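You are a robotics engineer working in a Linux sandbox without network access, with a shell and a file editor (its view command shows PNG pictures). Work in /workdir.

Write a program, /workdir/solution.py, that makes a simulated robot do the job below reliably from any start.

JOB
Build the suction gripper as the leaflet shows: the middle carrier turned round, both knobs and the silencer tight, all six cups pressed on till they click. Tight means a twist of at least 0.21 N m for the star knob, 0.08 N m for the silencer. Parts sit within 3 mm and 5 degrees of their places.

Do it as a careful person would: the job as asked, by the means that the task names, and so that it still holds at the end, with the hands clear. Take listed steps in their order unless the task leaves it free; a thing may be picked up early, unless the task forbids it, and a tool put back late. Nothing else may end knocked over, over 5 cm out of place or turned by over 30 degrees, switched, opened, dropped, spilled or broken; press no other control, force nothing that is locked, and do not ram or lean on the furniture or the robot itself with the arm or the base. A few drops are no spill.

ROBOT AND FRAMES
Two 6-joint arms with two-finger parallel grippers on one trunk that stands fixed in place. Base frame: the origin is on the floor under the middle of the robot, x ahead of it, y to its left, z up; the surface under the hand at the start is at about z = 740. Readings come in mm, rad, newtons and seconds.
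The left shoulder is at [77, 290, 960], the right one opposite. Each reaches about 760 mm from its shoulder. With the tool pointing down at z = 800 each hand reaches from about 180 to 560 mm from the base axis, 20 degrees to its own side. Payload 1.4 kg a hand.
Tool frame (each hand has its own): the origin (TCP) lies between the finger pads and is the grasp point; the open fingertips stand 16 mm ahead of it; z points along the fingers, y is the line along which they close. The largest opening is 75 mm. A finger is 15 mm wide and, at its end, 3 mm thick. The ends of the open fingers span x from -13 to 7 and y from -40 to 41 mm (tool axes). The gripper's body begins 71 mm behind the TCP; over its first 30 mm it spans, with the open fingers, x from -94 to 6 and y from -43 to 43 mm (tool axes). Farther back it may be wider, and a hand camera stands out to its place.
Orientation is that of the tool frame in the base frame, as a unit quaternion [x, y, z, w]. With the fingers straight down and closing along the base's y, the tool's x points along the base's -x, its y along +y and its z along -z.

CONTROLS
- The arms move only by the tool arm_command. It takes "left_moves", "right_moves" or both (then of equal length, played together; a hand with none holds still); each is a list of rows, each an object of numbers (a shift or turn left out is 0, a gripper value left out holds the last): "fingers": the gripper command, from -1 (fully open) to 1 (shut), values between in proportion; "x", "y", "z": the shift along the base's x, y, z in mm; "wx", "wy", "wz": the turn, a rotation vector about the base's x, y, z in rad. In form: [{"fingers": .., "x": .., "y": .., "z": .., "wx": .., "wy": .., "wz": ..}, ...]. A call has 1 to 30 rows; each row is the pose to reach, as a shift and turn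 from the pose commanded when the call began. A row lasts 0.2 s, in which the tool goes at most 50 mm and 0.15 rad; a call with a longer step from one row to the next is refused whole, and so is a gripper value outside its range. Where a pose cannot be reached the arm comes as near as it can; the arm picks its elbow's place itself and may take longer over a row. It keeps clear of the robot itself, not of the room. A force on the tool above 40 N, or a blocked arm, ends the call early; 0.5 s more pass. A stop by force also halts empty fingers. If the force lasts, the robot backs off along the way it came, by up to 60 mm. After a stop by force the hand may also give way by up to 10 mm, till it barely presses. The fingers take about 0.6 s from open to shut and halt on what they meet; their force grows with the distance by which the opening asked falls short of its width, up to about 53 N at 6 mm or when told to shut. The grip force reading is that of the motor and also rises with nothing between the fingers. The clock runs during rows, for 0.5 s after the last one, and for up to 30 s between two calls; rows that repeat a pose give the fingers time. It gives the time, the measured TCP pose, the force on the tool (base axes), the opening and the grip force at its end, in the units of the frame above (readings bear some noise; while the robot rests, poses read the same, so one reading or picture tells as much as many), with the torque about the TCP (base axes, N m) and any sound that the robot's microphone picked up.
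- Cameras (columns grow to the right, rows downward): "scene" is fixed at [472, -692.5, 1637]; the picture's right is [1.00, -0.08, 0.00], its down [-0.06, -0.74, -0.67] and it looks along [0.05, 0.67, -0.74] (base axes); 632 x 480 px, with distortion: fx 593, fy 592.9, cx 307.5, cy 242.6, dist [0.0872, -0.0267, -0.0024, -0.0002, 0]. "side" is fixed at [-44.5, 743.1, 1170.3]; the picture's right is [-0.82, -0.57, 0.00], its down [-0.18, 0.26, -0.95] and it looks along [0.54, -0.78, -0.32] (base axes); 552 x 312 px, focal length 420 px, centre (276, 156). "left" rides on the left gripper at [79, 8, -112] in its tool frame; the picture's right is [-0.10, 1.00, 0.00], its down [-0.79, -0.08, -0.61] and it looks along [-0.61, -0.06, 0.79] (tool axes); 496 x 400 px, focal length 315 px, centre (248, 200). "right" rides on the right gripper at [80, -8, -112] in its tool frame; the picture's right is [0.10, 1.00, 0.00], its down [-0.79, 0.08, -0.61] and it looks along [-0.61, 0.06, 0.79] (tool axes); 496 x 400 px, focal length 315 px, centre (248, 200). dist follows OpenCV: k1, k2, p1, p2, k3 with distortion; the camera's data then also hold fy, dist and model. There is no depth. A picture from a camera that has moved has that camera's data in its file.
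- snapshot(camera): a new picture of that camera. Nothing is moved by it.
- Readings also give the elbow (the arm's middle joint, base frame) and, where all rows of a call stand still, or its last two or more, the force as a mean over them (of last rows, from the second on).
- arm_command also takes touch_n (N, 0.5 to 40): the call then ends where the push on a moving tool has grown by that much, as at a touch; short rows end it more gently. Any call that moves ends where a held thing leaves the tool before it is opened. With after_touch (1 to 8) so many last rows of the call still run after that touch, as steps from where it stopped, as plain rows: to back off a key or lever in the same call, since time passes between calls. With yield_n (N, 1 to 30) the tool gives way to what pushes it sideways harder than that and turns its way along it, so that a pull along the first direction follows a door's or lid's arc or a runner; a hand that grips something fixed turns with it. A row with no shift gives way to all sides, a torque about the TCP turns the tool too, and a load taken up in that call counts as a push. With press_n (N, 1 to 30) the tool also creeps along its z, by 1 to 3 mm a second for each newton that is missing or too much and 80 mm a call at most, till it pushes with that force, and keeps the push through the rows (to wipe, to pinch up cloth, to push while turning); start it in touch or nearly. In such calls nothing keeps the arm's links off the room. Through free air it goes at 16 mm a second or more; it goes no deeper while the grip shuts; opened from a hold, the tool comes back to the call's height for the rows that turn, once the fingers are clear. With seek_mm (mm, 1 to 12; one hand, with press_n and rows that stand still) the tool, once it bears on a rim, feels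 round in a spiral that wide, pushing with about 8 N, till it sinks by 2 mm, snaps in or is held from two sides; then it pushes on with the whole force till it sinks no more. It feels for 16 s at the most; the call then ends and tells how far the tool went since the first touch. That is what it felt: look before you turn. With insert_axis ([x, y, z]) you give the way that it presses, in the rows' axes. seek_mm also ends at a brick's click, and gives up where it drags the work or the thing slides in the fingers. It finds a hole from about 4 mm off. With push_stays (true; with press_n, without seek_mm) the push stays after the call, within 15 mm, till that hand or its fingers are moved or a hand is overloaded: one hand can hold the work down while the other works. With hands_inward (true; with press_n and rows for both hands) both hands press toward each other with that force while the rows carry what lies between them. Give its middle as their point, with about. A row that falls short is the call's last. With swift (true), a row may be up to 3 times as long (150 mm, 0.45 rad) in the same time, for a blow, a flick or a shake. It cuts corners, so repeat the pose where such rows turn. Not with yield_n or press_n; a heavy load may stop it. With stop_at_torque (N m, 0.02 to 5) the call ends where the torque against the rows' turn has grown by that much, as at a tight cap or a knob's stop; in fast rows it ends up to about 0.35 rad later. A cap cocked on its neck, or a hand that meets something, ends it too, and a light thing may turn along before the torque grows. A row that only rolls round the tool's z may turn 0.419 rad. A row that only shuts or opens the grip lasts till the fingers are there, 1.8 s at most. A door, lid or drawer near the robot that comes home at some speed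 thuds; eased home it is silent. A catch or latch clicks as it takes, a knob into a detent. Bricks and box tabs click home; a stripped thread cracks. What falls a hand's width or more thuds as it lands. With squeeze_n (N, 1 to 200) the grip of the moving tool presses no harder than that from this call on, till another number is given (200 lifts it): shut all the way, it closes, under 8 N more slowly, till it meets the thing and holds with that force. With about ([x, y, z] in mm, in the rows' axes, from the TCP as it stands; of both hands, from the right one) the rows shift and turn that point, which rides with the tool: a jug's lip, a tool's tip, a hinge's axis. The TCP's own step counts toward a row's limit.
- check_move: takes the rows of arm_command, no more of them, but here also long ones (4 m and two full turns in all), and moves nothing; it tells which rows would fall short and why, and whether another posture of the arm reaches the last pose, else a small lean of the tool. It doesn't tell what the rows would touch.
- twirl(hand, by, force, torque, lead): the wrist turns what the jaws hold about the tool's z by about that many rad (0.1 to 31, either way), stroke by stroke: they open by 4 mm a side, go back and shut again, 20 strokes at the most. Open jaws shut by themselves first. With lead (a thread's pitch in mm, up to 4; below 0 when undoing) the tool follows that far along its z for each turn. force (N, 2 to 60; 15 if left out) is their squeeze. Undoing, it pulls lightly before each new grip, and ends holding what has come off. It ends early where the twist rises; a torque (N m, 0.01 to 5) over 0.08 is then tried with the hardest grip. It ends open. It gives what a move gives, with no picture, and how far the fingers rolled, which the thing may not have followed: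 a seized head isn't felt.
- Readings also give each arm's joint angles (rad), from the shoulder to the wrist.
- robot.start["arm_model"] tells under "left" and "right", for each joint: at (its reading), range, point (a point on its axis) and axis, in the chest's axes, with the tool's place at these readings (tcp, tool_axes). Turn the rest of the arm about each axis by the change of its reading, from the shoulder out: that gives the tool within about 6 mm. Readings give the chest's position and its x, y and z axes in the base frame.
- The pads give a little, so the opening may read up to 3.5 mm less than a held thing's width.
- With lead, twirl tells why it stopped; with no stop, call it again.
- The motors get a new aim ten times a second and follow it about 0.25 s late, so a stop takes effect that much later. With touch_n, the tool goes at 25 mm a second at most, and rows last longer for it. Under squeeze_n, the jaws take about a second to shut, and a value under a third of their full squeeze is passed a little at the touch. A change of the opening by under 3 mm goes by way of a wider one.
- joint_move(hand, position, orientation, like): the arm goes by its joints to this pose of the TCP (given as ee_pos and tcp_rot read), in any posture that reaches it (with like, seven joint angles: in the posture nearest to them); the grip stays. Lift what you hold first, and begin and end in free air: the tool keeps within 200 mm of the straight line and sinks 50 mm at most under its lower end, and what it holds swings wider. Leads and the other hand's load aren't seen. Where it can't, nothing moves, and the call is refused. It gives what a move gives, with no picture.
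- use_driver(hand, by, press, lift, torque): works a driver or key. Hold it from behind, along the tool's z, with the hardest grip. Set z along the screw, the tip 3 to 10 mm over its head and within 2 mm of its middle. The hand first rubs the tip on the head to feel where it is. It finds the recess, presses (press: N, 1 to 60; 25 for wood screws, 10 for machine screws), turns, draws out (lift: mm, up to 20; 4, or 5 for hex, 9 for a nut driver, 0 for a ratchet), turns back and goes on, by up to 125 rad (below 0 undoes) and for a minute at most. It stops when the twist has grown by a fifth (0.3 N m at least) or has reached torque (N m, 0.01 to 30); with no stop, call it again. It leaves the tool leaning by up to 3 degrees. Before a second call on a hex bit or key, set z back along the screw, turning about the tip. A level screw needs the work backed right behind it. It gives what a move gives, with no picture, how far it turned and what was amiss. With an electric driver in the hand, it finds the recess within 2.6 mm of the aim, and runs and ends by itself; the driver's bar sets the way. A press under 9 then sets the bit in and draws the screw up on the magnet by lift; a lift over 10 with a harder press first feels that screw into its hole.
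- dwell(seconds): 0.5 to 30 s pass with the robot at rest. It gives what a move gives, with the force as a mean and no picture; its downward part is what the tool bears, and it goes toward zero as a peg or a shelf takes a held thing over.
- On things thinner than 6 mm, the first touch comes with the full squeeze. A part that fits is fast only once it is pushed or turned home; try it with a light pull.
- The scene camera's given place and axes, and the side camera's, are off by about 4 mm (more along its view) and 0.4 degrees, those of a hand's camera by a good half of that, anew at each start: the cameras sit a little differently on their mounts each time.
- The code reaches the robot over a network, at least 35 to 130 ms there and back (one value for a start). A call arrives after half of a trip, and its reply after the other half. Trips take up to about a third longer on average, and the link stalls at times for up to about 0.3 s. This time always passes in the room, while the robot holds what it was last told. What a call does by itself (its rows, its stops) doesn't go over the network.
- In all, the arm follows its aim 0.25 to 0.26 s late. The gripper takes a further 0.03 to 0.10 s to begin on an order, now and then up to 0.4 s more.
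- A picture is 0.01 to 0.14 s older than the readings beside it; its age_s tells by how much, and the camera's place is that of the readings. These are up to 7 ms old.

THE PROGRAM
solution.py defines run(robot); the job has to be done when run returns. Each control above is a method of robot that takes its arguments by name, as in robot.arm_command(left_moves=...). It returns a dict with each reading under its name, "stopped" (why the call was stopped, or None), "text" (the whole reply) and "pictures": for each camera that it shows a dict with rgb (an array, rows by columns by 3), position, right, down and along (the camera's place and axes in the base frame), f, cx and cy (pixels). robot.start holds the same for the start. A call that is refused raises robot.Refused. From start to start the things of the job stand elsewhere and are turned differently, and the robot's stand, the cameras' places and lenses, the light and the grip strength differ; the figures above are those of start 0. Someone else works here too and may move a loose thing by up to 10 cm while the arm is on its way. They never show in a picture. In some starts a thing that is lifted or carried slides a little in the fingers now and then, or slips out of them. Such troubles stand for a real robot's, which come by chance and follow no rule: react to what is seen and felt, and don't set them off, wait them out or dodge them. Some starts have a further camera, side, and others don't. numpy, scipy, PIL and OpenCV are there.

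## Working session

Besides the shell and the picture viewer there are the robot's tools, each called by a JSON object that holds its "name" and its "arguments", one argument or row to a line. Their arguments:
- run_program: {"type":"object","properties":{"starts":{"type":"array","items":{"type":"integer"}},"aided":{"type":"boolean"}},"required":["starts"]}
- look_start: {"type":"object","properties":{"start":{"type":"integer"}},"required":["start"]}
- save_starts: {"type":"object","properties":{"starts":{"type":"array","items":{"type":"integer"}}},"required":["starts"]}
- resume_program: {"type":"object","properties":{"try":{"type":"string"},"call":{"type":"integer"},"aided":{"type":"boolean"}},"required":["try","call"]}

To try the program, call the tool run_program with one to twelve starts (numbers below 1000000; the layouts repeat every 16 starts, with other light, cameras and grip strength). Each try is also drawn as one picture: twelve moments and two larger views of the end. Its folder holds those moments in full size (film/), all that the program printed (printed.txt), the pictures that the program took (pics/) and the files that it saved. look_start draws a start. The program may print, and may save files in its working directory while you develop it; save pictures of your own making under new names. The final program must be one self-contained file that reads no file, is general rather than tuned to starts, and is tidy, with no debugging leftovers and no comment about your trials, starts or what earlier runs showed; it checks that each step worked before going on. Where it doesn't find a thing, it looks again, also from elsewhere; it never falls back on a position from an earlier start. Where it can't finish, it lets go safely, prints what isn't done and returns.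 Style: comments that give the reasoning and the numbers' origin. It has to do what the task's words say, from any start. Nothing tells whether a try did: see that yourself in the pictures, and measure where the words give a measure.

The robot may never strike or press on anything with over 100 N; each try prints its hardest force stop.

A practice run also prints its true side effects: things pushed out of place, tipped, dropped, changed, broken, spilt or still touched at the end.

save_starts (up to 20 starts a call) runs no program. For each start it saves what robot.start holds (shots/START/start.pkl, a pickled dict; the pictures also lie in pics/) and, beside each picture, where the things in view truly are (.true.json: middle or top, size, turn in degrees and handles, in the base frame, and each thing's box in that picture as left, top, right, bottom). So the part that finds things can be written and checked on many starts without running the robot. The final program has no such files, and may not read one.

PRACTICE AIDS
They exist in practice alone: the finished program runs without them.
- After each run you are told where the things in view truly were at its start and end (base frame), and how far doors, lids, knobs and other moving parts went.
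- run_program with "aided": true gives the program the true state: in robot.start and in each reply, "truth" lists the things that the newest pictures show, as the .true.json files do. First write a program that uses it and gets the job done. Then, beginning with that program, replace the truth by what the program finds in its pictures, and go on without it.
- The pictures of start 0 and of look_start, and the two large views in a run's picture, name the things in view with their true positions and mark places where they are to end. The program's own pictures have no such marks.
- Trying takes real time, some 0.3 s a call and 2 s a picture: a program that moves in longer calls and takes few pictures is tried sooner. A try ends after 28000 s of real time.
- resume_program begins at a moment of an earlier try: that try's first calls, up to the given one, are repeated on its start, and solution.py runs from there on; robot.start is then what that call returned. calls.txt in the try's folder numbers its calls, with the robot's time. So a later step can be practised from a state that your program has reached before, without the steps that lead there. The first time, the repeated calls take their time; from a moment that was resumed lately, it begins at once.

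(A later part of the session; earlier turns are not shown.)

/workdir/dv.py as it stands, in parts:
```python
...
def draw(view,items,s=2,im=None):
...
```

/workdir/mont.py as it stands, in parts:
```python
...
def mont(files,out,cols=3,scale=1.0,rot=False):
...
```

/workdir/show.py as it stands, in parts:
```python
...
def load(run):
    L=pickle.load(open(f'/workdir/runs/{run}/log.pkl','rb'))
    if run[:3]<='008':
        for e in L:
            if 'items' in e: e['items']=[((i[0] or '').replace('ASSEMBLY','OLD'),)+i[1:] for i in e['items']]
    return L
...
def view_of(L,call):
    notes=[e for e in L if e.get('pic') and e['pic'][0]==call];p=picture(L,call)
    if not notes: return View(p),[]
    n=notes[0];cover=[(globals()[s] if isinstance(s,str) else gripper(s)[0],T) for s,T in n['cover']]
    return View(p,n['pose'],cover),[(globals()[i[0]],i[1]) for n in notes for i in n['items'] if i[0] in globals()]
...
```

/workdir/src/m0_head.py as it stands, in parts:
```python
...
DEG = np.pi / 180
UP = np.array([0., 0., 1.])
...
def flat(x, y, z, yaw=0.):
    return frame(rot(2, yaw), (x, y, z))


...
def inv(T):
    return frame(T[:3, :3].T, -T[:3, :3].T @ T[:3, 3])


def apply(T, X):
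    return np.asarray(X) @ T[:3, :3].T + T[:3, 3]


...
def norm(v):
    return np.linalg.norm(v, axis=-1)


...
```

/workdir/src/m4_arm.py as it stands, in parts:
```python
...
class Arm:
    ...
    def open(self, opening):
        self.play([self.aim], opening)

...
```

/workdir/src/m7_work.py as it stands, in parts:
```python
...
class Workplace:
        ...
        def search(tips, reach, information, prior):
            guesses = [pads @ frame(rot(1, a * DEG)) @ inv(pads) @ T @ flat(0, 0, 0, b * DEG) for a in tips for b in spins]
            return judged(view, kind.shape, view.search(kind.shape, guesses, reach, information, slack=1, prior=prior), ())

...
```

{"name": "run_program", "arguments": {
  "starts": [0,1,2,3,4,5],
  "aided": true
}}

```text
start 0: the program ran to its end; ended at 1156 s after 583 calls; force stops 0; side effects: none; picture: runs/015_start0/film.png
truly, at the start (base frame, mm): cup carrier middle [486.0, 157.0, 766.0], turned 10.0 degrees; cup carrier middle [448.0, 229.0, 766.0], turned -22.0 degrees; cup carrier middle [408.0, 332.0, 766.0], turned 17.0 degrees; clamp bar middle [540.0, 316.0, 746.0], turned -83.0 degrees; large suction cup middle [442.0, -176.0, 762.0], turned -92.0 degrees; small suction cup middle [394.0, -174.0, 759.0], turned -92.0 degrees; large suction cup middle [440.0, -221.0, 762.0], turned -92.0 degrees; small suction cup middle [392.0, -219.0, 759.0], turned -92.0 degrees; large suction cup middle [439.0, -266.0, 762.0], turned -92.0 degrees; small suction cup middle [391.0, -264.0, 759.0], turned -92.0 degrees; star knob middle [539.0, -184.0, 751.0], turned -99.0 degrees; star knob middle [568.0, -117.0, 751.0], turned -106.0 degrees; silencer middle [671.0, -294.0, 762.0], turned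 -81.0 degrees; peg board middle [416.0, -220.0, 748.0], turned -92.0 degrees
truly, at the end (base frame, mm): cup carrier middle [500.0, 80.0, 825.0], turned 0.0 degrees; cup carrier middle [500.0, -21.0, 825.0], turned 0.0 degrees; cup carrier middle [500.0, 30.0, 825.0], turned 180.0 degrees; clamp bar middle [500.0, 30.0, 822.0], turned 89.0 degrees; large suction cup middle [442.0, -176.0, 762.0], turned -92.0 degrees; small suction cup middle [394.0, -174.0, 759.0], turned -92.0 degrees; large suction cup middle [440.0, -221.0, 762.0], turned -92.0 degrees; small suction cup middle [392.0, -219.0, 759.0], turned -92.0 degrees; large suction cup middle [439.0, -266.0, 762.0], turned -92.0 degrees; small suction cup middle [391.0, -264.0, 759.0], turned -92.0 degrees; star knob middle [500.0, -60.0, 839.0], turned 179.0 degrees; star knob middle [500.0, 120.0, 839.0], turned 168.0 degrees; silencer middle [597.0, 30.0, 826.0], turned -53.0 degrees; peg board middle [416.0, -220.0, 748.0], turned -92.0 degrees
Setback: the cup carrier is not where it was.
Setback: the silencer is not seen in its place.
Traceback (most recent call last):
  File "solution.py", line 1584, in run
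    try: body(Spy(robot))
         ~~~~^^^^^^^^^^^^
  File "solution.py", line 1590, in body
    if not RESUME: return _run(robot)
                          ~~~~^^^^^^^
  File "solution.py", line 1515, in run
    Job(robot).work()
    ~~~~~~~~~~~~~~~^^
  File "solution.py", line 1504, in work
    self.attempt(*steps[0][1:])
    ~~~~~~~~~~~~^^^^^^^^^^^^^^^
  File "solution.py", line 1478, in attempt
    return step(*arguments)
  File "solution.py", line 1394, in mount
    arm = self.visit(slot)
  File "solution.py", line 1403, in visit
    arm = self.arms[slot.pose[1, 3] < 0]
          ~~~~~~~~~^^^^^^^^^^^^^^^^^^^^^
TypeError: list indices must be integers or slices, not numpy.bool

calls 583 real 1144 s

start 1: the program ran to its end; ended at 620 s after 305 calls; force stops 0; side effects: none; picture: runs/015_start1/film.png
truly, at the start (base frame, mm): cup carrier middle [465.0, 194.0, 766.0], turned -30.0 degrees; cup carrier middle [487.0, 280.0, 766.0], turned -8.0 degrees; cup carrier middle [416.0, 335.0, 766.0], turned -9.0 degrees; clamp bar middle [609.0, 301.0, 746.0], turned -76.0 degrees; large suction cup middle [497.0, -130.0, 762.0], turned -120.0 degrees; small suction cup middle [455.0, -106.0, 759.0], turned -120.0 degrees; large suction cup middle [475.0, -169.0, 762.0], turned -120.0 degrees; small suction cup middle [433.0, -145.0, 759.0], turned -120.0 degrees; large suction cup middle [452.0, -208.0, 762.0], turned -120.0 degrees; small suction cup middle [411.0, -184.0, 759.0], turned -120.0 degrees; star knob middle [581.0, -54.0, 751.0], turned -127.0 degrees; star knob middle [654.0, -146.0, 751.0], turned -41.0 degrees; silencer middle [613.0, -218.0, 762.0], turned -93.0 degrees; peg board middle [454.0, -157.0, 748.0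], turned -120.0 degrees
truly, at the end (base frame, mm): cup carrier middle [500.0, -21.0, 826.0], turned 0.0 degrees; cup carrier middle [500.0, 30.0, 826.0], turned 180.0 degrees; cup carrier middle [500.0, 80.0, 826.0], turned 0.0 degrees; clamp bar middle [500.0, 29.0, 822.0], turned -90.0 degrees; large suction cup middle [497.0, -130.0, 762.0], turned -120.0 degrees; small suction cup middle [455.0, -106.0, 759.0], turned -120.0 degrees; large suction cup middle [475.0, -169.0, 762.0], turned -120.0 degrees; small suction cup middle [433.0, -145.0, 759.0], turned -120.0 degrees; large suction cup middle [452.0, -208.0, 762.0], turned -120.0 degrees; small suction cup middle [411.0, -184.0, 759.0], turned -120.0 degrees; star knob middle [581.0, -54.0, 751.0], turned -127.0 degrees; star knob middle [500.0, -60.0, 840.0], turned -123.0 degrees; silencer middle [613.0, -218.0, 762.0], turned -93.0 degrees; peg board middle [454.0, -157.0, 748.0], turned -120.0 degrees
Setback: the star knob is not where it was.
Setback: the star knob is not where it was.
Setback: the star knob is not where it was.
Setback: the star knob is not where it was.
Setback: the star knob is not where it was.
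Not done: fit the left knob, tighten the left knob, tighten the right knob, tighten the left knob, fit the silencer, tighten the silencer, fit the left large cup, fit the middle large cup, fit the right large cup, fit the left small cup, fit the middle small cup, fit the right small cup.
calls 305 real 592 s

start 2: the program ran to its end; ended at 1307 s after 698 calls; force stops 0; side effects: none; picture: runs/015_start2/film.png
truly, at the start (base frame, mm): cup carrier middle [369.0, 161.0, 766.0], turned -4.0 degrees; cup carrier middle [377.0, 264.0, 766.0], turned 23.0 degrees; cup carrier middle [462.0, 339.0, 766.0], turned 9.0 degrees; clamp bar middle [568.0, 270.0, 746.0], turned -98.0 degrees; large suction cup middle [376.0, -93.0, 762.0], turned -56.0 degrees; small suction cup middle [336.0, -120.0, 759.0], turned -56.0 degrees; large suction cup middle [401.0, -130.0, 762.0], turned -56.0 degrees; small suction cup middle [361.0, -157.0, 759.0], turned -56.0 degrees; large suction cup middle [426.0, -167.0, 762.0], turned -56.0 degrees; small suction cup middle [387.0, -194.0, 759.0], turned -56.0 degrees; star knob middle [620.0, -96.0, 751.0], turned -121.0 degrees; star knob middle [696.0, -215.0, 751.0], turned -51.0 degrees; silencer middle [700.0, -292.0, 762.0], turned -113.0 degrees; peg board middle [381.0, -144.0, 748.0], turned -56.0 degrees
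truly, at the end (base frame, mm): cup carrier middle [500.0, 30.0, 825.0], turned -180.0 degrees; cup carrier middle [500.0, -20.0, 825.0], turned 0.0 degrees; cup carrier middle [500.0, 80.0, 825.0], turned 0.0 degrees; clamp bar middle [501.0, 30.0, 822.0], turned 90.0 degrees; large suction cup middle [376.0, -93.0, 762.0], turned -56.0 degrees; small suction cup middle [336.0, -120.0, 759.0], turned -56.0 degrees; large suction cup middle [401.0, -130.0, 762.0], turned -56.0 degrees; small suction cup middle [361.0, -157.0, 759.0], turned -56.0 degrees; large suction cup middle [426.0, -167.0, 762.0], turned -56.0 degrees; small suction cup middle [387.0, -194.0, 759.0], turned -56.0 degrees; star knob middle [500.0, -60.0, 839.0], turned -160.0 degrees; star knob middle [500.0, 120.0, 839.0], turned -21.0 degrees; silencer middle [597.0, 30.0, 826.0], turned -178.0 degrees; peg board middle [381.0, -144.0, 748.0], turned -56.0 degrees
Setback: the left knob does not go on.
Setback: the silencer is not seen in its place.
Traceback (most recent call last):
  File "solution.py", line 1584, in run
    try: body(Spy(robot))
         ~~~~^^^^^^^^^^^^
  File "solution.py", line 1590, in body
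    if not RESUME: return _run(robot)
                          ~~~~^^^^^^^
  File "solution.py", line 1515, in run
    Job(robot).work()
    ~~~~~~~~~~~~~~~^^
  File "solution.py", line 1504, in work
    self.attempt(*steps[0][1:])
    ~~~~~~~~~~~~^^^^^^^^^^^^^^^
  File "solution.py", line 1478, in attempt
    return step(*arguments)
  File "solution.py", line 1394, in mount
    arm = self.visit(slot)
  File "solution.py", line 1403, in visit
    arm = self.arms[slot.pose[1, 3] < 0]
          ~~~~~~~~~^^^^^^^^^^^^^^^^^^^^^
TypeError: list indices must be integers or slices, not numpy.bool

calls 698 real 1272 s

start 3: the program ran to its end; ended at 2399 s after 1462 calls; force stops 0; side effects: none; picture: runs/015_start3/film.png
truly, at the start (base frame, mm): cup carrier middle [488.0, 165.0, 766.0], turned -2.0 degrees; cup carrier middle [416.0, 227.0, 766.0], turned 24.0 degrees; cup carrier middle [418.0, 349.0, 766.0], turned -8.0 degrees; clamp bar middle [610.0, 219.0, 746.0], turned -93.0 degrees; large suction cup middle [416.0, -143.0, 762.0], turned -82.0 degrees; small suction cup middle [369.0, -149.0, 759.0], turned -82.0 degrees; large suction cup middle [423.0, -187.0, 762.0], turned -82.0 degrees; small suction cup middle [375.0, -194.0, 759.0], turned -82.0 degrees; large suction cup middle [429.0, -232.0, 762.0], turned -82.0 degrees; small suction cup middle [381.0, -238.0, 759.0], turned -82.0 degrees; star knob middle [505.0, -141.0, 751.0], turned -98.0 degrees; star knob middle [573.0, -243.0, 751.0], turned -106.0 degrees; silencer middle [470.0, -334.0, 762.0], turned -83.0 degrees; peg board middle [399.0, -191.0, 748.0], turned -82.0 degrees
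truly, at the end (base frame, mm): cup carrier middle [500.0, 80.0, 825.0], turned 0.0 degrees; cup carrier middle [500.0, -21.0, 825.0], turned 0.0 degrees; cup carrier middle [500.0, 30.0, 825.0], turned 180.0 degrees; clamp bar middle [500.0, 30.0, 822.0], turned -90.0 degrees; large suction cup middle [461.0, 80.0, 838.0], turned -98.0 degrees; small suction cup middle [539.0, 81.0, 854.0], turned -75.0 degrees; large suction cup middle [461.0, -20.0, 838.0], turned -97.0 degrees; small suction cup middle [539.0, -21.0, 854.0], turned -54.0 degrees; large suction cup middle [539.0, 30.0, 838.0], turned 165.0 degrees; small suction cup middle [461.0, 30.0, 854.0], turned -86.0 degrees; star knob middle [500.0, -60.0, 839.0], turned -178.0 degrees; star knob middle [500.0, 120.0, 839.0], turned 176.0 degrees; silencer middle [597.0, 30.0, 823.0], turned 57.0 degrees; peg board middle [400.0, -192.0, 748.0], turned -81.0 degrees
Setback: the star knob is not where it was.
Setback: the left knob does not go on.
Setback: the left large cup does not go on.
Setback: the middle large cup does not go on.
Setback: the middle large cup does not go on.
The suction gripper is built.
calls 1462 real 2547 s

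start 4: the program ran to its end; ended at 1930 s after 1045 calls; force stops 0; side effects: none; picture: runs/015_start4/film.png
truly, at the start (base frame, mm): cup carrier middle [442.0, 168.0, 766.0], turned 25.0 degrees; cup carrier middle [392.0, 249.0, 766.0], turned 24.0 degrees; cup carrier middle [457.0, 374.0, 766.0], turned 18.0 degrees; clamp bar middle [573.0, 310.0, 746.0], turned -67.0 degrees; large suction cup middle [396.0, -155.0, 762.0], turned -53.0 degrees; small suction cup middle [358.0, -184.0, 759.0], turned -53.0 degrees; large suction cup middle [423.0, -192.0, 762.0], turned -53.0 degrees; small suction cup middle [384.0, -220.0, 759.0], turned -53.0 degrees; large suction cup middle [450.0, -228.0, 762.0], turned -53.0 degrees; small suction cup middle [411.0, -256.0, 759.0], turned -53.0 degrees; star knob middle [600.0, -73.0, 751.0], turned -69.0 degrees; star knob middle [673.0, -217.0, 751.0], turned -80.0 degrees; silencer middle [617.0, -196.0, 762.0], turned -58.0 degrees; peg board middle [404.0, -206.0, 748.0], turned -53.0 degrees
truly, at the end (base frame, mm): cup carrier middle [500.0, 80.0, 825.0], turned 0.0 degrees; cup carrier middle [500.0, -21.0, 825.0], turned 0.0 degrees; cup carrier middle [500.0, 30.0, 825.0], turned 180.0 degrees; clamp bar middle [499.0, 29.0, 822.0], turned -90.0 degrees; large suction cup middle [461.0, 80.0, 838.0], turned -25.0 degrees; small suction cup middle [539.0, 80.0, 854.0], turned -61.0 degrees; large suction cup middle [539.0, 30.0, 838.0], turned 14.0 degrees; small suction cup middle [461.0, 30.0, 854.0], turned -18.0 degrees; large suction cup middle [461.0, -21.0, 838.0], turned -61.0 degrees; small suction cup middle [539.0, -21.0, 854.0], turned -37.0 degrees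; star knob middle [500.0, 120.0, 839.0], turned 108.0 degrees; star knob middle [500.0, -60.0, 839.0], turned -55.0 degrees; silencer middle [597.0, 30.0, 823.0], turned -26.0 degrees; peg board middle [403.0, -206.0, 748.0], turned -53.0 degrees
Setback: the star knob is not made out in the fingers.
Setback: the right arm was stopped: stopped in row 29 (right hand): the held thing left the tool; the commanded pose is now the measured one.
Setback: the middle large cup does not go on.
Setback: the large suction cup is not where it was.
The suction gripper is built.
calls 1045 real 1859 s

start 5: the program ran to its end; ended at 1774 s after 997 calls; force stops 0; side effects: none; picture: runs/015_start5/film.png
truly, at the start (base frame, mm): cup carrier middle [508.0, 205.0, 766.0], turned 7.0 degrees; cup carrier middle [482.0, 289.0, 766.0], turned 2.0 degrees; cup carrier middle [462.0, 362.0, 766.0], turned -24.0 degrees; clamp bar middle [633.0, 197.0, 746.0], turned -91.0 degrees; large suction cup middle [518.0, -112.0, 762.0], turned -112.0 degrees; small suction cup middle [474.0, -94.0, 759.0], turned -112.0 degrees; large suction cup middle [501.0, -154.0, 762.0], turned -112.0 degrees; small suction cup middle [457.0, -136.0, 759.0], turned -112.0 degrees; large suction cup middle [484.0, -196.0, 762.0], turned -112.0 degrees; small suction cup middle [440.0, -177.0, 759.0], turned -112.0 degrees; star knob middle [606.0, -86.0, 751.0], turned -92.0 degrees; star knob middle [610.0, -155.0, 751.0], turned -77.0 degrees; silencer middle [471.0, -297.0, 762.0], turned -81.0 degrees; peg board middle [479.0, -145.0, 748.0], turned -112.0 degrees
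truly, at the end (base frame, mm): cup carrier middle [500.0, 30.0, 825.0], turned 180.0 degrees; cup carrier middle [500.0, -21.0, 825.0], turned 0.0 degrees; cup carrier middle [500.0, 80.0, 825.0], turned 0.0 degrees; clamp bar middle [500.0, 30.0, 822.0], turned -90.0 degrees; large suction cup middle [518.0, -112.0, 762.0], turned -112.0 degrees; small suction cup middle [474.0, -94.0, 759.0], turned -112.0 degrees; large suction cup middle [461.0, 80.0, 838.0], turned -120.0 degrees; small suction cup middle [457.0, -135.0, 759.0], turned -112.0 degrees; large suction cup middle [539.0, 30.0, 838.0], turned -78.0 degrees; small suction cup middle [440.0, -177.0, 759.0], turned -112.0 degrees; star knob middle [500.0, 120.0, 839.0], turned -167.0 degrees; star knob middle [500.0, -60.0, 839.0], turned -90.0 degrees; silencer middle [597.0, 30.0, 823.0], turned -31.0 degrees
Setback: the star knob is not where it was.
Setback: the left large cup does not go on.
Setback: the large suction cup is not where it was.
Setback: the large suction cup is not where it was.
Setback: the large suction cup is not where it was.
Setback: the large suction cup is not where it was.
Setback: the large suction cup is not where it was.
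Not done: fit the right large cup, fit the left small cup, fit the middle small cup, fit the right small cup.
calls 997 real 1714 s
```

```bash
cd /workdir && cat > L.py <<'EOF'
"""L.py run from to [regex-exclude] : lines of a run between calls"""
import sys,re
r,a,b=sys.argv[1],int(sys.argv[2]),int(sys.argv[3]);ex=sys.argv[4] if len(sys.argv)>4 else '^$'
for l in open(f'runs/{r}/lines.txt'):
    m=re.match(r'(\d+) ',l)
    if m and a<=int(m[1])<=b and not re.search(ex,l): print(re.sub(r'\[ +','[',re.sub(r'  +',' ',l.rstrip()))[:190])
EOF
for s in 0 1 2 3 4 5; do echo "--- $s"; grep -E "SETBACK" runs/015_start$s/lines.txt | cut -c1-100; done; grep == runs/015_start4/lines.txt | grep -v above
```

```text
--- 0
58 SETBACK  why=the cup carrier is not where it was
578 SETBACK  why=the silencer is not seen in its place
--- 1
273 SETBACK  why=the star knob is not where it was
280 SETBACK  why=the star knob is not where it was
287 SETBACK  why=the star knob is not where it was
294 SETBACK  why=the star knob is not where it was
301 SETBACK  why=the star knob is not where it was
--- 2
425 SETBACK  why=the left knob does not go on
693 SETBACK  why=the silencer is not seen in its place
--- 3
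283 SETBACK  why=the star knob is not where it was
398 SETBACK  why=the left knob does not go on
1029 SETBACK  why=the left large cup does not go on
1160 SETBACK  why=the middle large cup does not go on
1278 SETBACK  why=the middle large cup does not go on
--- 4
260 SETBACK  why=the star knob is not made out in the fingers
517 SETBACK  why=the right arm was stopped: stopped in row 29 (right hand): the held thing left the 
905 SETBACK  why=the middle large cup does not go on
918 SETBACK  why=the large suction cup is not where it was
--- 5
306 SETBACK  why=the star knob is not where it was
862 SETBACK  why=the left large cup does not go on
965 SETBACK  why=the large suction cup is not where it was
972 SETBACK  why=the large suction cup is not where it was
979 SETBACK  why=the large suction cup is not where it was
986 SETBACK  why=the large suction cup is not where it was
993 SETBACK  why=the large suction cup is not where it was
0 == find the base  (1 s, clock 0)
3 == calibrate the right arm  (11 s, clock 4)
14 == calibrate the left arm  (40 s, clock 34)
26 == look for each clamp bar  (68 s, clock 65)
26 == look for each cup carrier  (68 s, clock 65)
26 == look for each large suction cup  (68 s, clock 65)
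26 == look for each small suction cup  (68 s, clock 65)
26 == look for each star knob  (68 s, clock 65)
26 == look for each silencer  (68 s, clock 65)
26 == fit the right carrier  (68 s, clock 65)
50 == fit the middle carrier  (113 s, clock 104)
90 == fit the left carrier  (189 s, clock 180)
112 == fit the clamp bar  (235 s, clock 216)
140 == fit the right knob  (279 s, clock 261)
167 == run the right knob down  (324 s, clock 311)
252 == fit the left knob  (524 s, clock 551)
297 == tighten the left knob  (610 s, clock 638)
476 == tighten the right knob  (921 s, clock 973)
535 == tighten the left knob  (1019 s, clock 1074)
549 == fit the silencer  (1038 s, clock 1100)
611 == tighten the silencer  (1119 s, clock 1193)
755 == fit the left large cup  (1290 s, clock 1426)
780 == fit the middle large cup  (1335 s, clock 1469)
946 == fit the right large cup  (1647 s, clock 1750)
967 == fit the left small cup  (1691 s, clock 1788)
989 == fit the middle small cup  (1749 s, clock 1836)
1018 == fit the right small cup  (1810 s, clock 1885)
```

View /workdir/runs/015_start4/film.png

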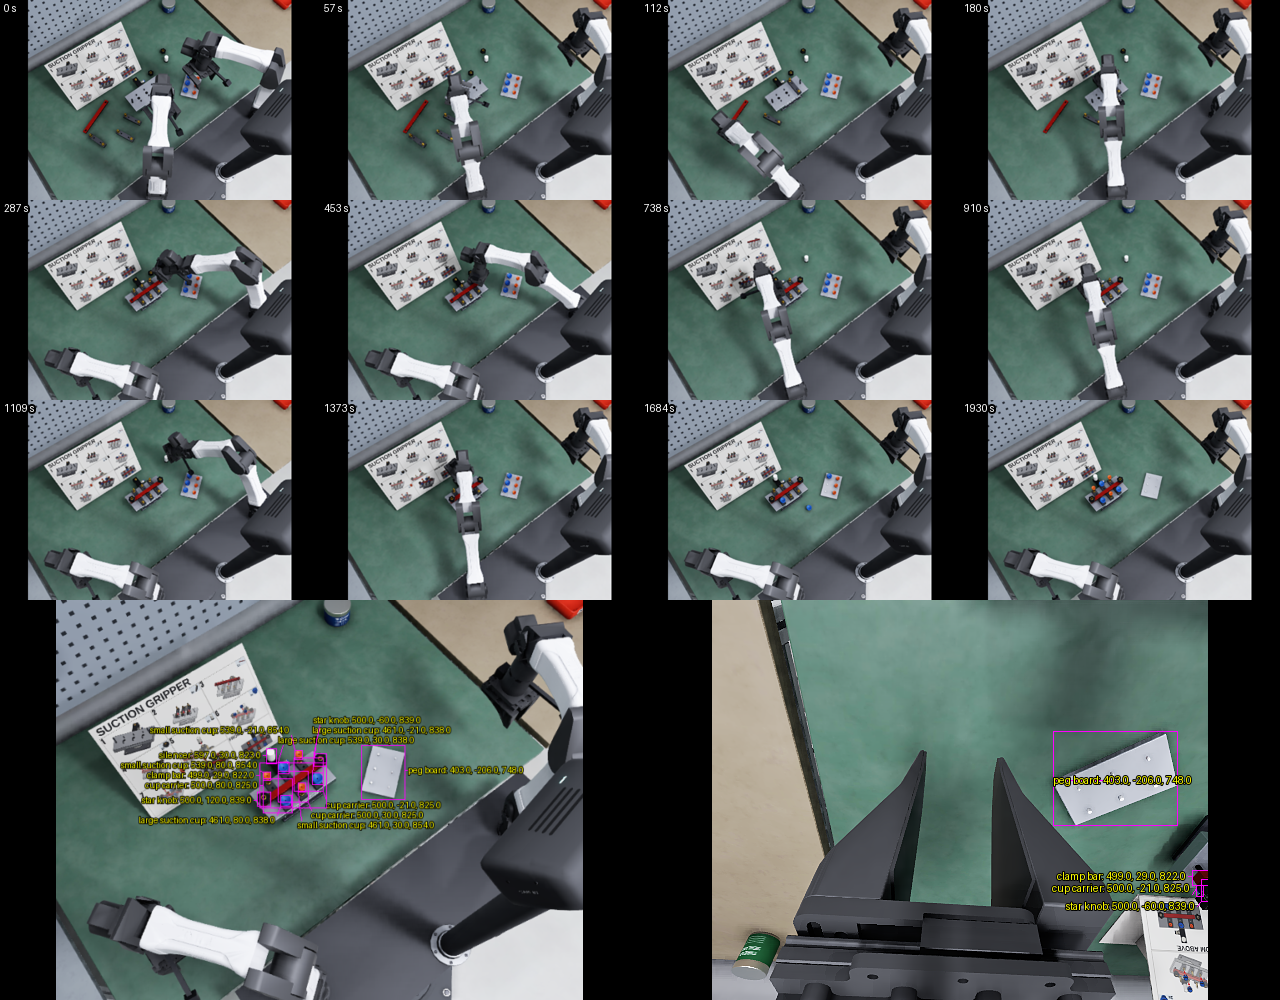

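```bash
cd /workdir && python3 L.py 015_start0 52 66 survey; echo; python3 L.py 015_start0 560 583 survey; echo; python3 L.py 015_start1 265 282 survey; echo;  python3 L.py 015_start2 683 694 survey; echo; python3 L.py 015_start3 278 292 survey;echo; python3 L.py 015_start4 252 262 survey
```

```text
52 in hand (0.63 256 0.59) (0.62 252 0.59) slid=False gap=[-0.9 0.1 0.2 0.2 0.2 -0.1]
52 base (0.76 734 0.00) gap=[3.4 0.8 4.5 -0.4 -0.3 0. ]
52 off off=[0.1 0.3 -0.4 -0.2 0.1 0. ] height=-0.40
56 base (0.75 568 0.00) gap=[1.5 -0.4 4.6 -0.3 -0.1 0. ]
56 gauge (0.74 275 0.71) gap=[0.5 0.3 -0.2 0.1 -0.4 0. ] height=-0.18
56 == fit the middle carrier (118 s, clock 111)
56 plan direct=0.00 take=[0. 21.8] final=0.00
56 plan side=left at=[374.2 264.4] lean=20.00 tilt=0.00 along=0 spot=False
58 sight (0.06 26 0.00) (0.01 4 0.00) gap=[7.1 20.1 0.2 0.1 0.1 -33.3]
58 SETBACK why=the cup carrier is not where it was
63 plan direct=inf take=[0. inf] final=0.00
63 plan side=left at=[411.7 335.7] lean=20.00 tilt=0.00 along=0 spot=[410. 320.]
65 sight (0.80 307 0.73) (0.59 213 0.47) gap=[-3.4 -1.3 -4.9 0. -0.2 0. ]

561 sight (0.78 156 0.66) gap=[1.9 -0.6 0.7 -0.1 0. -6.4]
562 taking miss=[-0.7 -0.7 0.6 0.1 0.2 -0.1]
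563 grip width=20.30 force=52.90
565 in hand (0.86 145 0.72) (0.85 141 0.72) slid=False gap=[0.4 -1.3 0.4 -0.8 -0.2 0.1]
566 == above silencer (1123 s, clock 1130)
567 in hand (0.74 122 0.68) (0.71 118 0.60) slid=False gap=[0.7 -0.4 -0.8 0.4 0.4 0.2]
567 base (0.70 934 0.00) gap=[4.5 0.1 4.3 0.2 -0.5 0.4]
567 off off=[-4.7 1.5 16.5 0.4 0.8 0. ] height=15.45
569 in hand (0.78 129 0.72) (0.77 127 0.70) slid=False gap=[0.1 -0. 0. -0.3 -0.1 -0. ]
569 base (0.71 927 0.00) gap=[4.5 -0.3 4.5 0.2 -0.4 0.5]
569 off off=[1.8 -1.3 16.5 -0.5 -0.6 -0. ] height=16.96
570 dipped miss=[0.3 -1.4 -0.4 -0.2 0.2 -0.2]
571 lowered miss=[-1.9 -0.4 1.9 -0.1 0.5 -0.1]
573 in hand (0.72 120 0.61) (0.66 109 0.60) slid=True gap=[-2.3 1.3 0.5 2.3 4.1 -0.1]
573 base (0.70 1065 0.00) gap=[5.4 -0.2 5.6 0.1 -0.5 0.4]
573 off off=[-3.6 1.6 4.6 2.1 4.3 0. ] height=4.06
578 base (0.69 1069 0.00) gap=[6.5 -1.5 6.6 0. -0.4 -0.1]
578 gauge (0.85 160 0.83) gap=[-1.3 3.2 2.3 -0.4 -0.3 0. ] height=3.83
578 SETBACK why=the silencer is not seen in its place

265 twist t=528.60 p=[497.6 -72. 850.8] head=26.81 lag=[2. 19. -26.8 24. -13.5 -8.5] F=[-5.7 -3.9 -1.5] M=[0.08, -0.08, 0.11] w=28.90 true=[500.0, -60.0, 840.0] yaw -123 tilt 0
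268 base (0.67 1169 0.00) gap=[-0.7 2.3 0.6 -0.3 -0.2 0.2]
268 gauge (0.68 207 0.45) gap=[0.1 -0.4 -0. 0.5 -1. 0.4] height=0.68
271 == fit the left knob (522 s, clock 535)
271 plan direct=inf take=[inf 10.1] final=0.00
271 plan side=right at=[582.9 -66.3] lean=15.00 tilt=10.00 along=0 spot=[370. -80.]
273 sight (0.00 0 0.00) gap=[0. 0. 0. -0. -0. -20.]
273 SETBACK why=the star knob is not where it was
278 plan direct=inf take=[inf 10.1] final=0.00
278 plan side=right at=[582.9 -66.3] lean=15.00 tilt=10.00 along=0 spot=[370. -80.]
280 sight (0.00 0 0.00) gap=[0. 0. 0. 0. -0. -20.]
280 SETBACK why=the star knob is not where it was

685 dipped miss=[-4.3 1.4 -4. 2. 3.3 -0.1]
686 lowered miss=[-2.9 0.5 2.7 0.3 0.3 -0.1]
688 in hand (0.70 123 0.61) (0.63 111 0.59) slid=True gap=[-2.5 1.3 0.3 1.6 3.4 -0.1]
688 base (0.69 1113 0.00) gap=[1.7 -1.5 5.6 0.2 0. 0.4]
688 off off=[-4. 2. 5.2 1.9 3.3 0. ] height=4.61
693 base (0.69 1054 0.00) gap=[0.8 -1.6 4.7 0.3 0. 0. ]
693 gauge (0.85 163 0.80) gap=[-1.2 3.1 2.4 -0. -0.4 -0.1] height=4.34
693 SETBACK why=the silencer is not seen in its place

278 == fit the left knob (556 s, clock 558)
278 plan direct=1.10 take=[inf 0.] final=0.00
278 plan side=right at=[571.6 -242.8] lean=40.00 tilt=0.00 along=0 spot=False
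281 sight (0.77 153 0.57) gap=[-2.3 1. -0.6 0.5 -0.3 -1.5]
283 sight (0.12 32 0.00) gap=[11.5 5.3 10.4 -0.4 0. 17.9]
283 SETBACK why=the star knob is not where it was
288 plan direct=1.10 take=[inf 0.] final=0.00
288 plan side=right at=[492.8 -226.7] lean=40.00 tilt=0.00 along=0 spot=False
290 sight (0.72 131 0.49) gap=[-6. 1.4 -2.3 -0.2 -0.5 -1.4]
292 sight (0.68 94 0.33) gap=[2.5 -1.1 0.2 0.1 -0. -2.1]

252 == fit the left knob (524 s, clock 551)
252 plan direct=4.19 take=[inf 3.4] final=0.00
252 plan side=right at=[601.6 -87.1] lean=45.00 tilt=10.00 along=0 spot=False
254 sight (0.73 155 0.51) gap=[-0.4 0.3 -0.3 0.5 -0.1 1.1]
256 sight (0.52 137 0.30) gap=[-2. -0.8 1.8 -0.5 0.1 -7.1]
257 taking miss=[-0.2 0. 0.3 0.1 -0. 0.1]
258 grip width=33.40 force=53.00
260 in hand (0.40 91 0.17) (0.36 81 0.14) slid=True gap=[-1.9 -2.1 -1.3 -5. 2.9 20.4]
260 SETBACK why=the star knob is not made out in the fingers
```

```bash
cd /workdir && cat > sh.py <<'EOF'
"""sh.py [-r] [-a] run:call ... : overlays of the (first, or -a all) fits noted for those picture calls"""
from show import *
a=[x for x in sys.argv[1:] if x[0]!='-'];Ls={};ims=[];s=1.6 if len(a)<3 else 1.25 if len(a)<7 else .95
for x in a:
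    run,c=x.split(':');run=run if '_' in run else run[:3]+'_start'+run[4:];c=int(c)
    if run not in Ls: Ls[run]=load(run)
    L=Ls[run];v,items=view_of(L,c)
    if '-a' not in sys.argv: items=[(globals()[n['items'][0][0]],n['items'][0][1]) for n in L if n.get('pic') and n['pic'][0]==c and n['items'] and n['items'][0][0] in globals()]
    im=draw(v,[] if '-r' in sys.argv else [(sh,T,[]) for sh,T in items],s)
    if v.size[0]!=496: im=cv2.resize(im,(round(496*s),round(400*s)))
    cv2.putText(im,x,(3,16),0,.6,(0,255,255),2);ims.append(im)
mont(ims,'v/a.png',2 if len(ims) in(2,4) else min(4 if len(ims)>6 else 3,len(ims)))
EOF
export OMP_NUM_THREADS=1; python3 sh.py 015.0:578 015.1:273 015.3:283 015.3:292 015.4:256 015.4:260
```

```text
(no output)
```

View /workdir/v/a.png

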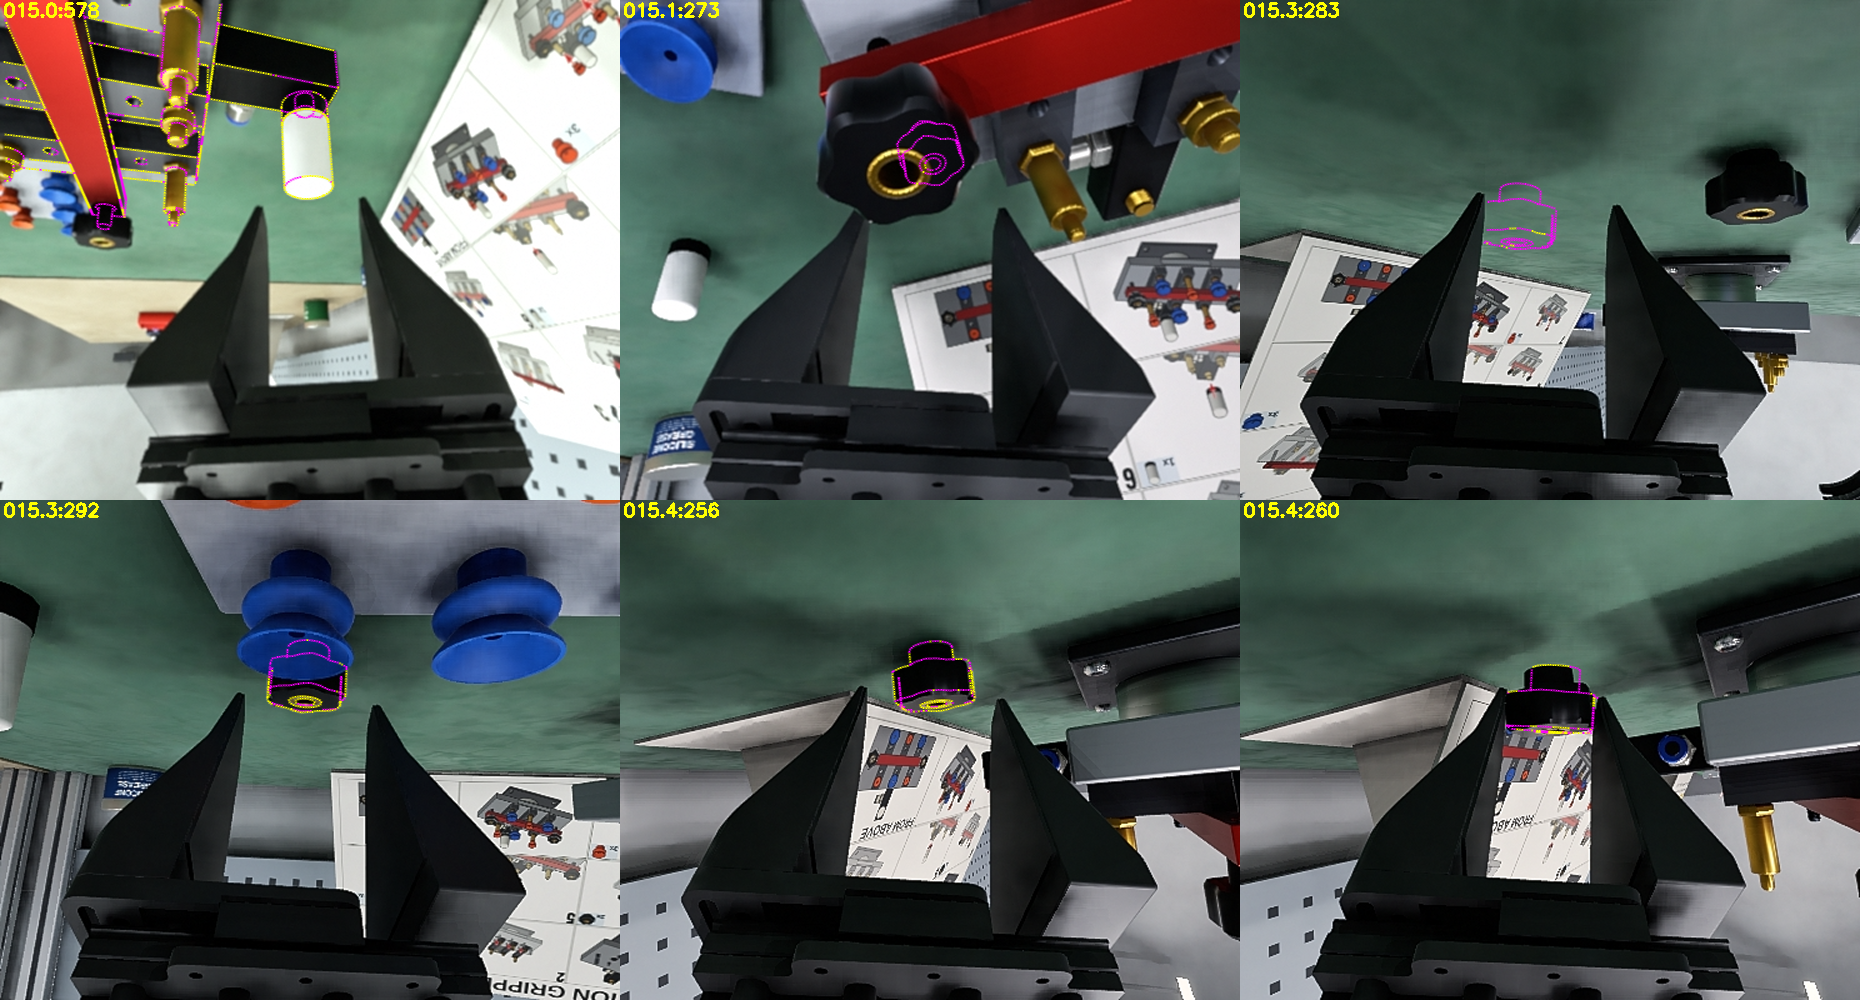

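```bash
cd /workdir && cat > e3.py <<'EOF'
"""e3.py run... : errors of the in-hand / gauge fits against the truth, in the frame of the base as seen in the same picture"""
from show import *
TB=flat(500,30,800)
NAME={'KNOB':'star knob','SILENCER':'silencer','LARGE_CUP':'large suction cup','SMALL_CUP':'small suction cup','CARRIER':'cup carrier','BAR':'clamp bar'}
def cases(run,tags=('in hand','gauge')):
    L=load(run);calls={e['call']:e for e in L if e['tag']=='call'};bases={e['pic'][0]:e for e in L if e['tag']=='base' and e.get('pic')}
    for e in L:
        if e['tag'] in tags and e['pic'][0] in bases:
            c=e['pic'][0];nm,T=e['items'][0][:2];B=bases[c]['items'][0][1];sh=globals()[nm];mid=apply(T,sh.middle)
            ts=[(apply(B@inv(TB),t['centre']),t) for t in calls[c]['reply'].get('truth',[]) if t['name']==NAME[nm]]
            if not ts: continue
            p,t=min(ts,key=lambda t:norm(t[0]-mid))
            if norm(p-mid)<15: yield L,e,c,nm,T,B,mid,p,t
if __name__=='__main__':
  for run in sys.argv[1:]:
    D={}
    for L,e,c,nm,T,B,mid,p,t in cases(run):
        eye=e['pose'][:3,3];ray=(mid-eye)/norm(mid-eye);side=np.cross(UP,ray);side/=norm(side);up=np.cross(ray,side)
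        D.setdefault((nm,e['tag'],e['pic'][1]),[]).append([(mid-p)@ray,(mid-p)@side,(mid-p)@up,np.arccos(-ray[2])/DEG,e.get('slid',0),np.arccos((B[:3,2]@T[:3,2]))/DEG,t['tilt']])
    print(run)
    for k,v in sorted(D.items()):
        v=np.array(v);print('  %-10s %-8s %-5s n=%2d along %5.1f ±%.1f side %4.1f ±%.1f up %4.1f ±%.1f ray %.0f slid %.2f tilt %.1f true %.1f'%(*k,len(v),v[:,0].mean(),v[:,0].std(),v[:,1].mean(),v[:,1].std(),v[:,2].mean(),v[:,2].std(),*v[:,3:].mean(0)))
EOF
export OMP_NUM_THREADS=1; python3 e3.py 015_start{0,2,3,4,5} | grep -v -E "CARRIER|BAR"
```

```text
015_start0
  KNOB       gauge    left  n=18 along   0.2 ±0.5 side -0.1 ±0.4 up -0.1 ±0.5 ray 51 slid 0.00 tilt 0.9 true 0.0
  KNOB       gauge    right n=26 along  -1.5 ±1.5 side -0.3 ±0.3 up  1.1 ±0.9 ray 50 slid 0.00 tilt 0.9 true 0.0
  KNOB       in hand  right n= 6 along  -0.3 ±1.6 side  0.2 ±0.5 up  0.3 ±0.1 ray 65 slid 0.33 tilt 1.4 true 1.3
  SILENCER   gauge    left  n= 1 along  -4.2 ±0.0 side  0.3 ±0.0 up  0.3 ±0.0 ray 58 slid 0.00 tilt 0.5 true 0.0
  SILENCER   in hand  left  n= 3 along  -1.2 ±0.5 side  0.1 ±0.2 up -0.3 ±0.3 ray 64 slid 0.33 tilt 2.2 true 0.7
015_start2
  KNOB       gauge    left  n=19 along  -0.1 ±0.6 side  0.1 ±0.3 up -0.2 ±0.3 ray 52 slid 0.00 tilt 1.0 true 0.0
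  KNOB       gauge    right n=25 along  -2.0 ±1.1 side -0.5 ±0.1 up  0.7 ±0.6 ray 51 slid 0.00 tilt 1.1 true 0.0
  KNOB       in hand  left  n= 3 along   0.7 ±0.1 side  0.7 ±0.3 up -0.1 ±0.3 ray 57 slid 0.33 tilt 1.4 true 0.7
  KNOB       in hand  right n=20 along  -3.5 ±1.7 side  0.5 ±0.5 up -0.1 ±0.7 ray 80 slid 0.05 tilt 0.9 true 4.2
  SILENCER   gauge    left  n= 1 along  -4.1 ±0.0 side  0.3 ±0.0 up  0.7 ±0.0 ray 61 slid 0.00 tilt 0.4 true 0.0
  SILENCER   in hand  left  n= 3 along  -2.0 ±0.7 side  0.1 ±0.2 up -0.1 ±0.4 ray 66 slid 0.67 tilt 2.9 true 0.3
015_start3
  KNOB       gauge    left  n=19 along  -0.2 ±0.5 side  0.2 ±0.3 up  0.0 ±0.4 ray 50 slid 0.00 tilt 1.0 true 0.0
  KNOB       gauge    right n=24 along  -1.0 ±0.6 side -0.2 ±0.3 up  0.5 ±0.2 ray 50 slid 0.00 tilt 0.9 true 0.0
  KNOB       in hand  left  n= 3 along  -0.5 ±0.1 side  0.8 ±0.3 up  1.0 ±0.2 ray 51 slid 0.00 tilt 0.6 true 1.0
  KNOB       in hand  right n=20 along  -3.6 ±1.7 side  0.0 ±0.4 up  0.8 ±0.3 ray 74 slid 0.00 tilt 0.7 true 3.5
  LARGE_CUP  gauge    left  n= 2 along  -0.9 ±1.6 side  0.3 ±0.2 up  0.0 ±0.3 ray 42 slid 0.00 tilt 0.6 true 0.0
  LARGE_CUP  gauge    right n= 1 along  -0.5 ±0.0 side -0.6 ±0.0 up -0.2 ±0.0 ray 40 slid 0.00 tilt 0.4 true 0.0
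  LARGE_CUP  in hand  left  n=51 along  -6.0 ±4.8 side  0.3 ±0.3 up  0.7 ±0.7 ray 58 slid 0.14 tilt 1.4 true 3.9
  LARGE_CUP  in hand  right n=20 along  -4.1 ±1.9 side -0.2 ±0.2 up -0.5 ±0.3 ray 70 slid 0.00 tilt 0.6 true 1.6
  SILENCER   gauge    left  n=27 along   0.3 ±0.7 side -0.0 ±0.1 up -0.4 ±0.3 ray 68 slid 0.00 tilt 0.3 true 0.0
  SILENCER   in hand  left  n= 3 along   0.2 ±0.1 side  0.1 ±0.2 up -0.3 ±0.4 ray 69 slid 0.00 tilt 0.9 true 0.7
  SMALL_CUP  gauge    left  n= 1 along  -0.3 ±0.0 side -0.1 ±0.0 up  0.4 ±0.0 ray 50 slid 0.00 tilt 0.6 true 0.0
  SMALL_CUP  gauge    right n= 2 along  -0.4 ±0.4 side  0.1 ±0.2 up  0.3 ±0.1 ray 52 slid 0.00 tilt 0.2 true 0.0
  SMALL_CUP  in hand  left  n= 3 along   1.9 ±0.6 side  0.1 ±0.2 up  0.9 ±0.5 ray 57 slid 0.00 tilt 0.6 true 0.7
  SMALL_CUP  in hand  right n= 6 along   0.6 ±0.5 side -0.1 ±0.4 up  0.4 ±0.3 ray 60 slid 0.00 tilt 0.6 true 0.8
015_start4
  KNOB       gauge    left  n=19 along  -0.6 ±0.5 side -0.0 ±0.4 up -0.1 ±0.2 ray 51 slid 0.00 tilt 0.8 true 0.0
  KNOB       gauge    right n=22 along  -1.5 ±0.8 side -0.4 ±0.2 up  0.3 ±0.4 ray 46 slid 0.00 tilt 0.6 true 0.0
  KNOB       in hand  left  n= 3 along  -0.5 ±0.5 side  0.6 ±0.2 up  0.2 ±0.3 ray 65 slid 0.00 tilt 0.6 true 1.0
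  KNOB       in hand  right n= 3 along  -0.5 ±1.4 side -0.5 ±0.1 up  0.2 ±0.4 ray 71 slid 0.67 tilt 2.6 true 1.3
  LARGE_CUP  gauge    left  n= 2 along   0.2 ±1.4 side  0.6 ±0.1 up  0.0 ±0.1 ray 49 slid 0.00 tilt 0.5 true 0.0
  LARGE_CUP  gauge    right n= 1 along  -1.9 ±0.0 side  0.2 ±0.0 up  0.7 ±0.0 ray 39 slid 0.00 tilt 0.6 true 0.0
  LARGE_CUP  in hand  left  n= 6 along   1.0 ±0.8 side  0.4 ±0.2 up -0.2 ±0.4 ray 56 slid 0.00 tilt 0.4 true 0.7
  LARGE_CUP  in hand  right n=20 along  -9.2 ±3.9 side -0.3 ±0.4 up  1.2 ±0.5 ray 58 slid 0.05 tilt 1.6 true 6.8
  SILENCER   gauge    left  n=16 along   0.5 ±0.4 side -0.3 ±0.1 up -0.4 ±0.3 ray 68 slid 0.00 tilt 0.3 true 0.0
  SILENCER   gauge    right n= 1 along  -0.2 ±0.0 side  0.0 ±0.0 up -0.2 ±0.0 ray 66 slid 0.00 tilt 0.1 true 0.0
  SILENCER   in hand  right n=11 along  -1.6 ±0.5 side  0.0 ±0.4 up -0.1 ±0.3 ray 72 slid 0.18 tilt 1.3 true 3.1
  SMALL_CUP  gauge    left  n= 1 along  -0.6 ±0.0 side  0.5 ±0.0 up  0.0 ±0.0 ray 55 slid 0.00 tilt 0.1 true 0.0
  SMALL_CUP  gauge    right n= 2 along  -0.7 ±0.3 side -0.3 ±0.1 up  0.8 ±0.0 ray 55 slid 0.00 tilt 0.2 true 0.0
  SMALL_CUP  in hand  left  n= 3 along   1.5 ±1.3 side  1.2 ±0.1 up  0.5 ±0.1 ray 62 slid 0.00 tilt 1.0 true 1.0
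  SMALL_CUP  in hand  right n= 6 along   1.0 ±1.3 side -0.1 ±0.1 up  0.3 ±0.4 ray 62 slid 0.00 tilt 0.6 true 0.3
015_start5
  KNOB       gauge    left  n=18 along  -0.2 ±0.6 side  0.2 ±0.3 up -0.1 ±0.3 ray 51 slid 0.00 tilt 0.9 true 0.0
  KNOB       gauge    right n=21 along  -0.6 ±0.6 side -0.2 ±0.3 up  0.4 ±0.3 ray 51 slid 0.00 tilt 0.8 true 0.0
  KNOB       in hand  right n= 6 along  -1.3 ±1.6 side -0.1 ±0.7 up  0.6 ±0.6 ray 66 slid 0.00 tilt 0.9 true 1.5
  LARGE_CUP  gauge    left  n= 1 along  -2.6 ±0.0 side  0.7 ±0.0 up  0.4 ±0.0 ray 35 slid 0.00 tilt 0.5 true 0.0
  LARGE_CUP  gauge    right n= 1 along   1.1 ±0.0 side  0.0 ±0.0 up -0.3 ±0.0 ray 60 slid 0.00 tilt 0.1 true 0.0
  LARGE_CUP  in hand  left  n= 3 along  -0.4 ±0.2 side  0.6 ±0.1 up  0.3 ±0.2 ray 43 slid 0.00 tilt 0.8 true 0.7
  LARGE_CUP  in hand  right n=28 along  -4.4 ±6.3 side -0.0 ±0.3 up  0.9 ±0.8 ray 61 slid 0.07 tilt 0.9 true 3.4
  SILENCER   gauge    left  n=18 along  -0.6 ±0.4 side  0.0 ±0.1 up -0.2 ±0.3 ray 69 slid 0.00 tilt 0.5 true 0.0
  SILENCER   gauge    right n= 1 along  -1.0 ±0.0 side  0.1 ±0.0 up  0.1 ±0.0 ray 62 slid 0.00 tilt 0.4 true 0.0
  SILENCER   in hand  right n= 3 along  -1.0 ±0.8 side  0.4 ±0.2 up -0.2 ±0.2 ray 69 slid 0.33 tilt 2.1 true 0.7
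```

```bash
cd /workdir && python3 L.py 015_start3 975 1029 "survey|base" | head -70
```

```text
976 dipped miss=[1.5 -0.9 4.5 -0.2 -0.6 0.1]
977 lowered miss=[2.2 -1.3 3.9 -0.2 -0.6 0.1]
979 in hand (0.64 163 0.41) (0.64 162 0.41) slid=False gap=[0.2 0. -0.3 0.4 0.3 0.2]
979 off off=[4.9 -2.2 5.3 -0.2 -0.5 0. ] height=7.03
982 in hand (0.61 157 0.43) (0.62 160 0.38) slid=False gap=[-0.1 -0.1 0.1 -0.3 -0. -0.2]
982 off off=[-0.1 -0.3 12.6 -0.6 -0.4 -0. ] height=12.60
985 dipped miss=[1.4 -0.8 4.6 -0.4 -0.2 0. ]
986 lowered miss=[1.3 -1.6 10.7 -0.5 -0.5 -0.2]
988 in hand (0.60 156 0.42) (0.63 158 0.43) slid=False gap=[-0.4 0.2 0.4 -0.2 -0.2 -0. ]
988 off off=[-0.3 -0.1 13. -1. -0.9 -0. ] height=12.82
991 in hand (0.61 157 0.43) (0.62 159 0.44) slid=False gap=[0.2 -0.1 -0.3 0.2 0.1 -0. ]
991 off off=[1. 0.5 12.7 0.1 -0.2 0. ] height=12.87
1000 dipped miss=[1.5 -0.8 -1.5 -0.5 -1. -0.2]
1001 lowered miss=[1.1 -0.9 4.7 -0.4 -0.7 0. ]
1003 in hand (0.60 155 0.36) (0.60 151 0.36) slid=False gap=[0.5 -0.2 -0.6 0.4 0.3 0.3]
1003 off off=[4.7 -3.1 5. -0.1 -0.5 0. ] height=6.76
1006 in hand (0.58 152 0.39) (0.60 157 0.36) slid=False gap=[-0.7 0.3 0.8 -0.5 -0.5 -0.2]
1006 off off=[0.2 -1.1 14.3 -0.9 -1.4 0. ] height=14.41
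1010 dipped miss=[1.1 -0.9 5.3 -0.9 -1.6 0. ]
1011 lowered miss=[1.3 -1.1 11.6 -0.5 -0.7 -0.1]
1013 in hand (0.59 158 0.40) (0.59 162 0.38) slid=False gap=[-1. 0.6 1. -0.4 -0.4 -0.2]
1013 off off=[0.6 -1.4 13.8 -1. -1.3 0. ] height=14.12
1016 in hand (0.59 153 0.38) (0.62 161 0.40) slid=False gap=[1.1 -0.6 -1.2 0.5 0.6 0.2]
1016 off off=[1.3 -1.6 12.7 0.2 0.5 -0. ] height=13.43
1025 dipped miss=[1.7 -2.4 4.9 0.1 0.2 -0.2]
1026 lowered miss=[2.5 -2.3 11.2 -0.6 -1. -0.1]
1028 in hand (0.58 151 0.34) (0.58 156 0.32) slid=False gap=[-0.5 0.5 0.7 -0.1 -0.7 0.1]
1028 off off=[3.4 -2.1 6.4 -0.8 -1.9 0. ] height=7.48
1029 SETBACK why=the left large cup does not go on
```

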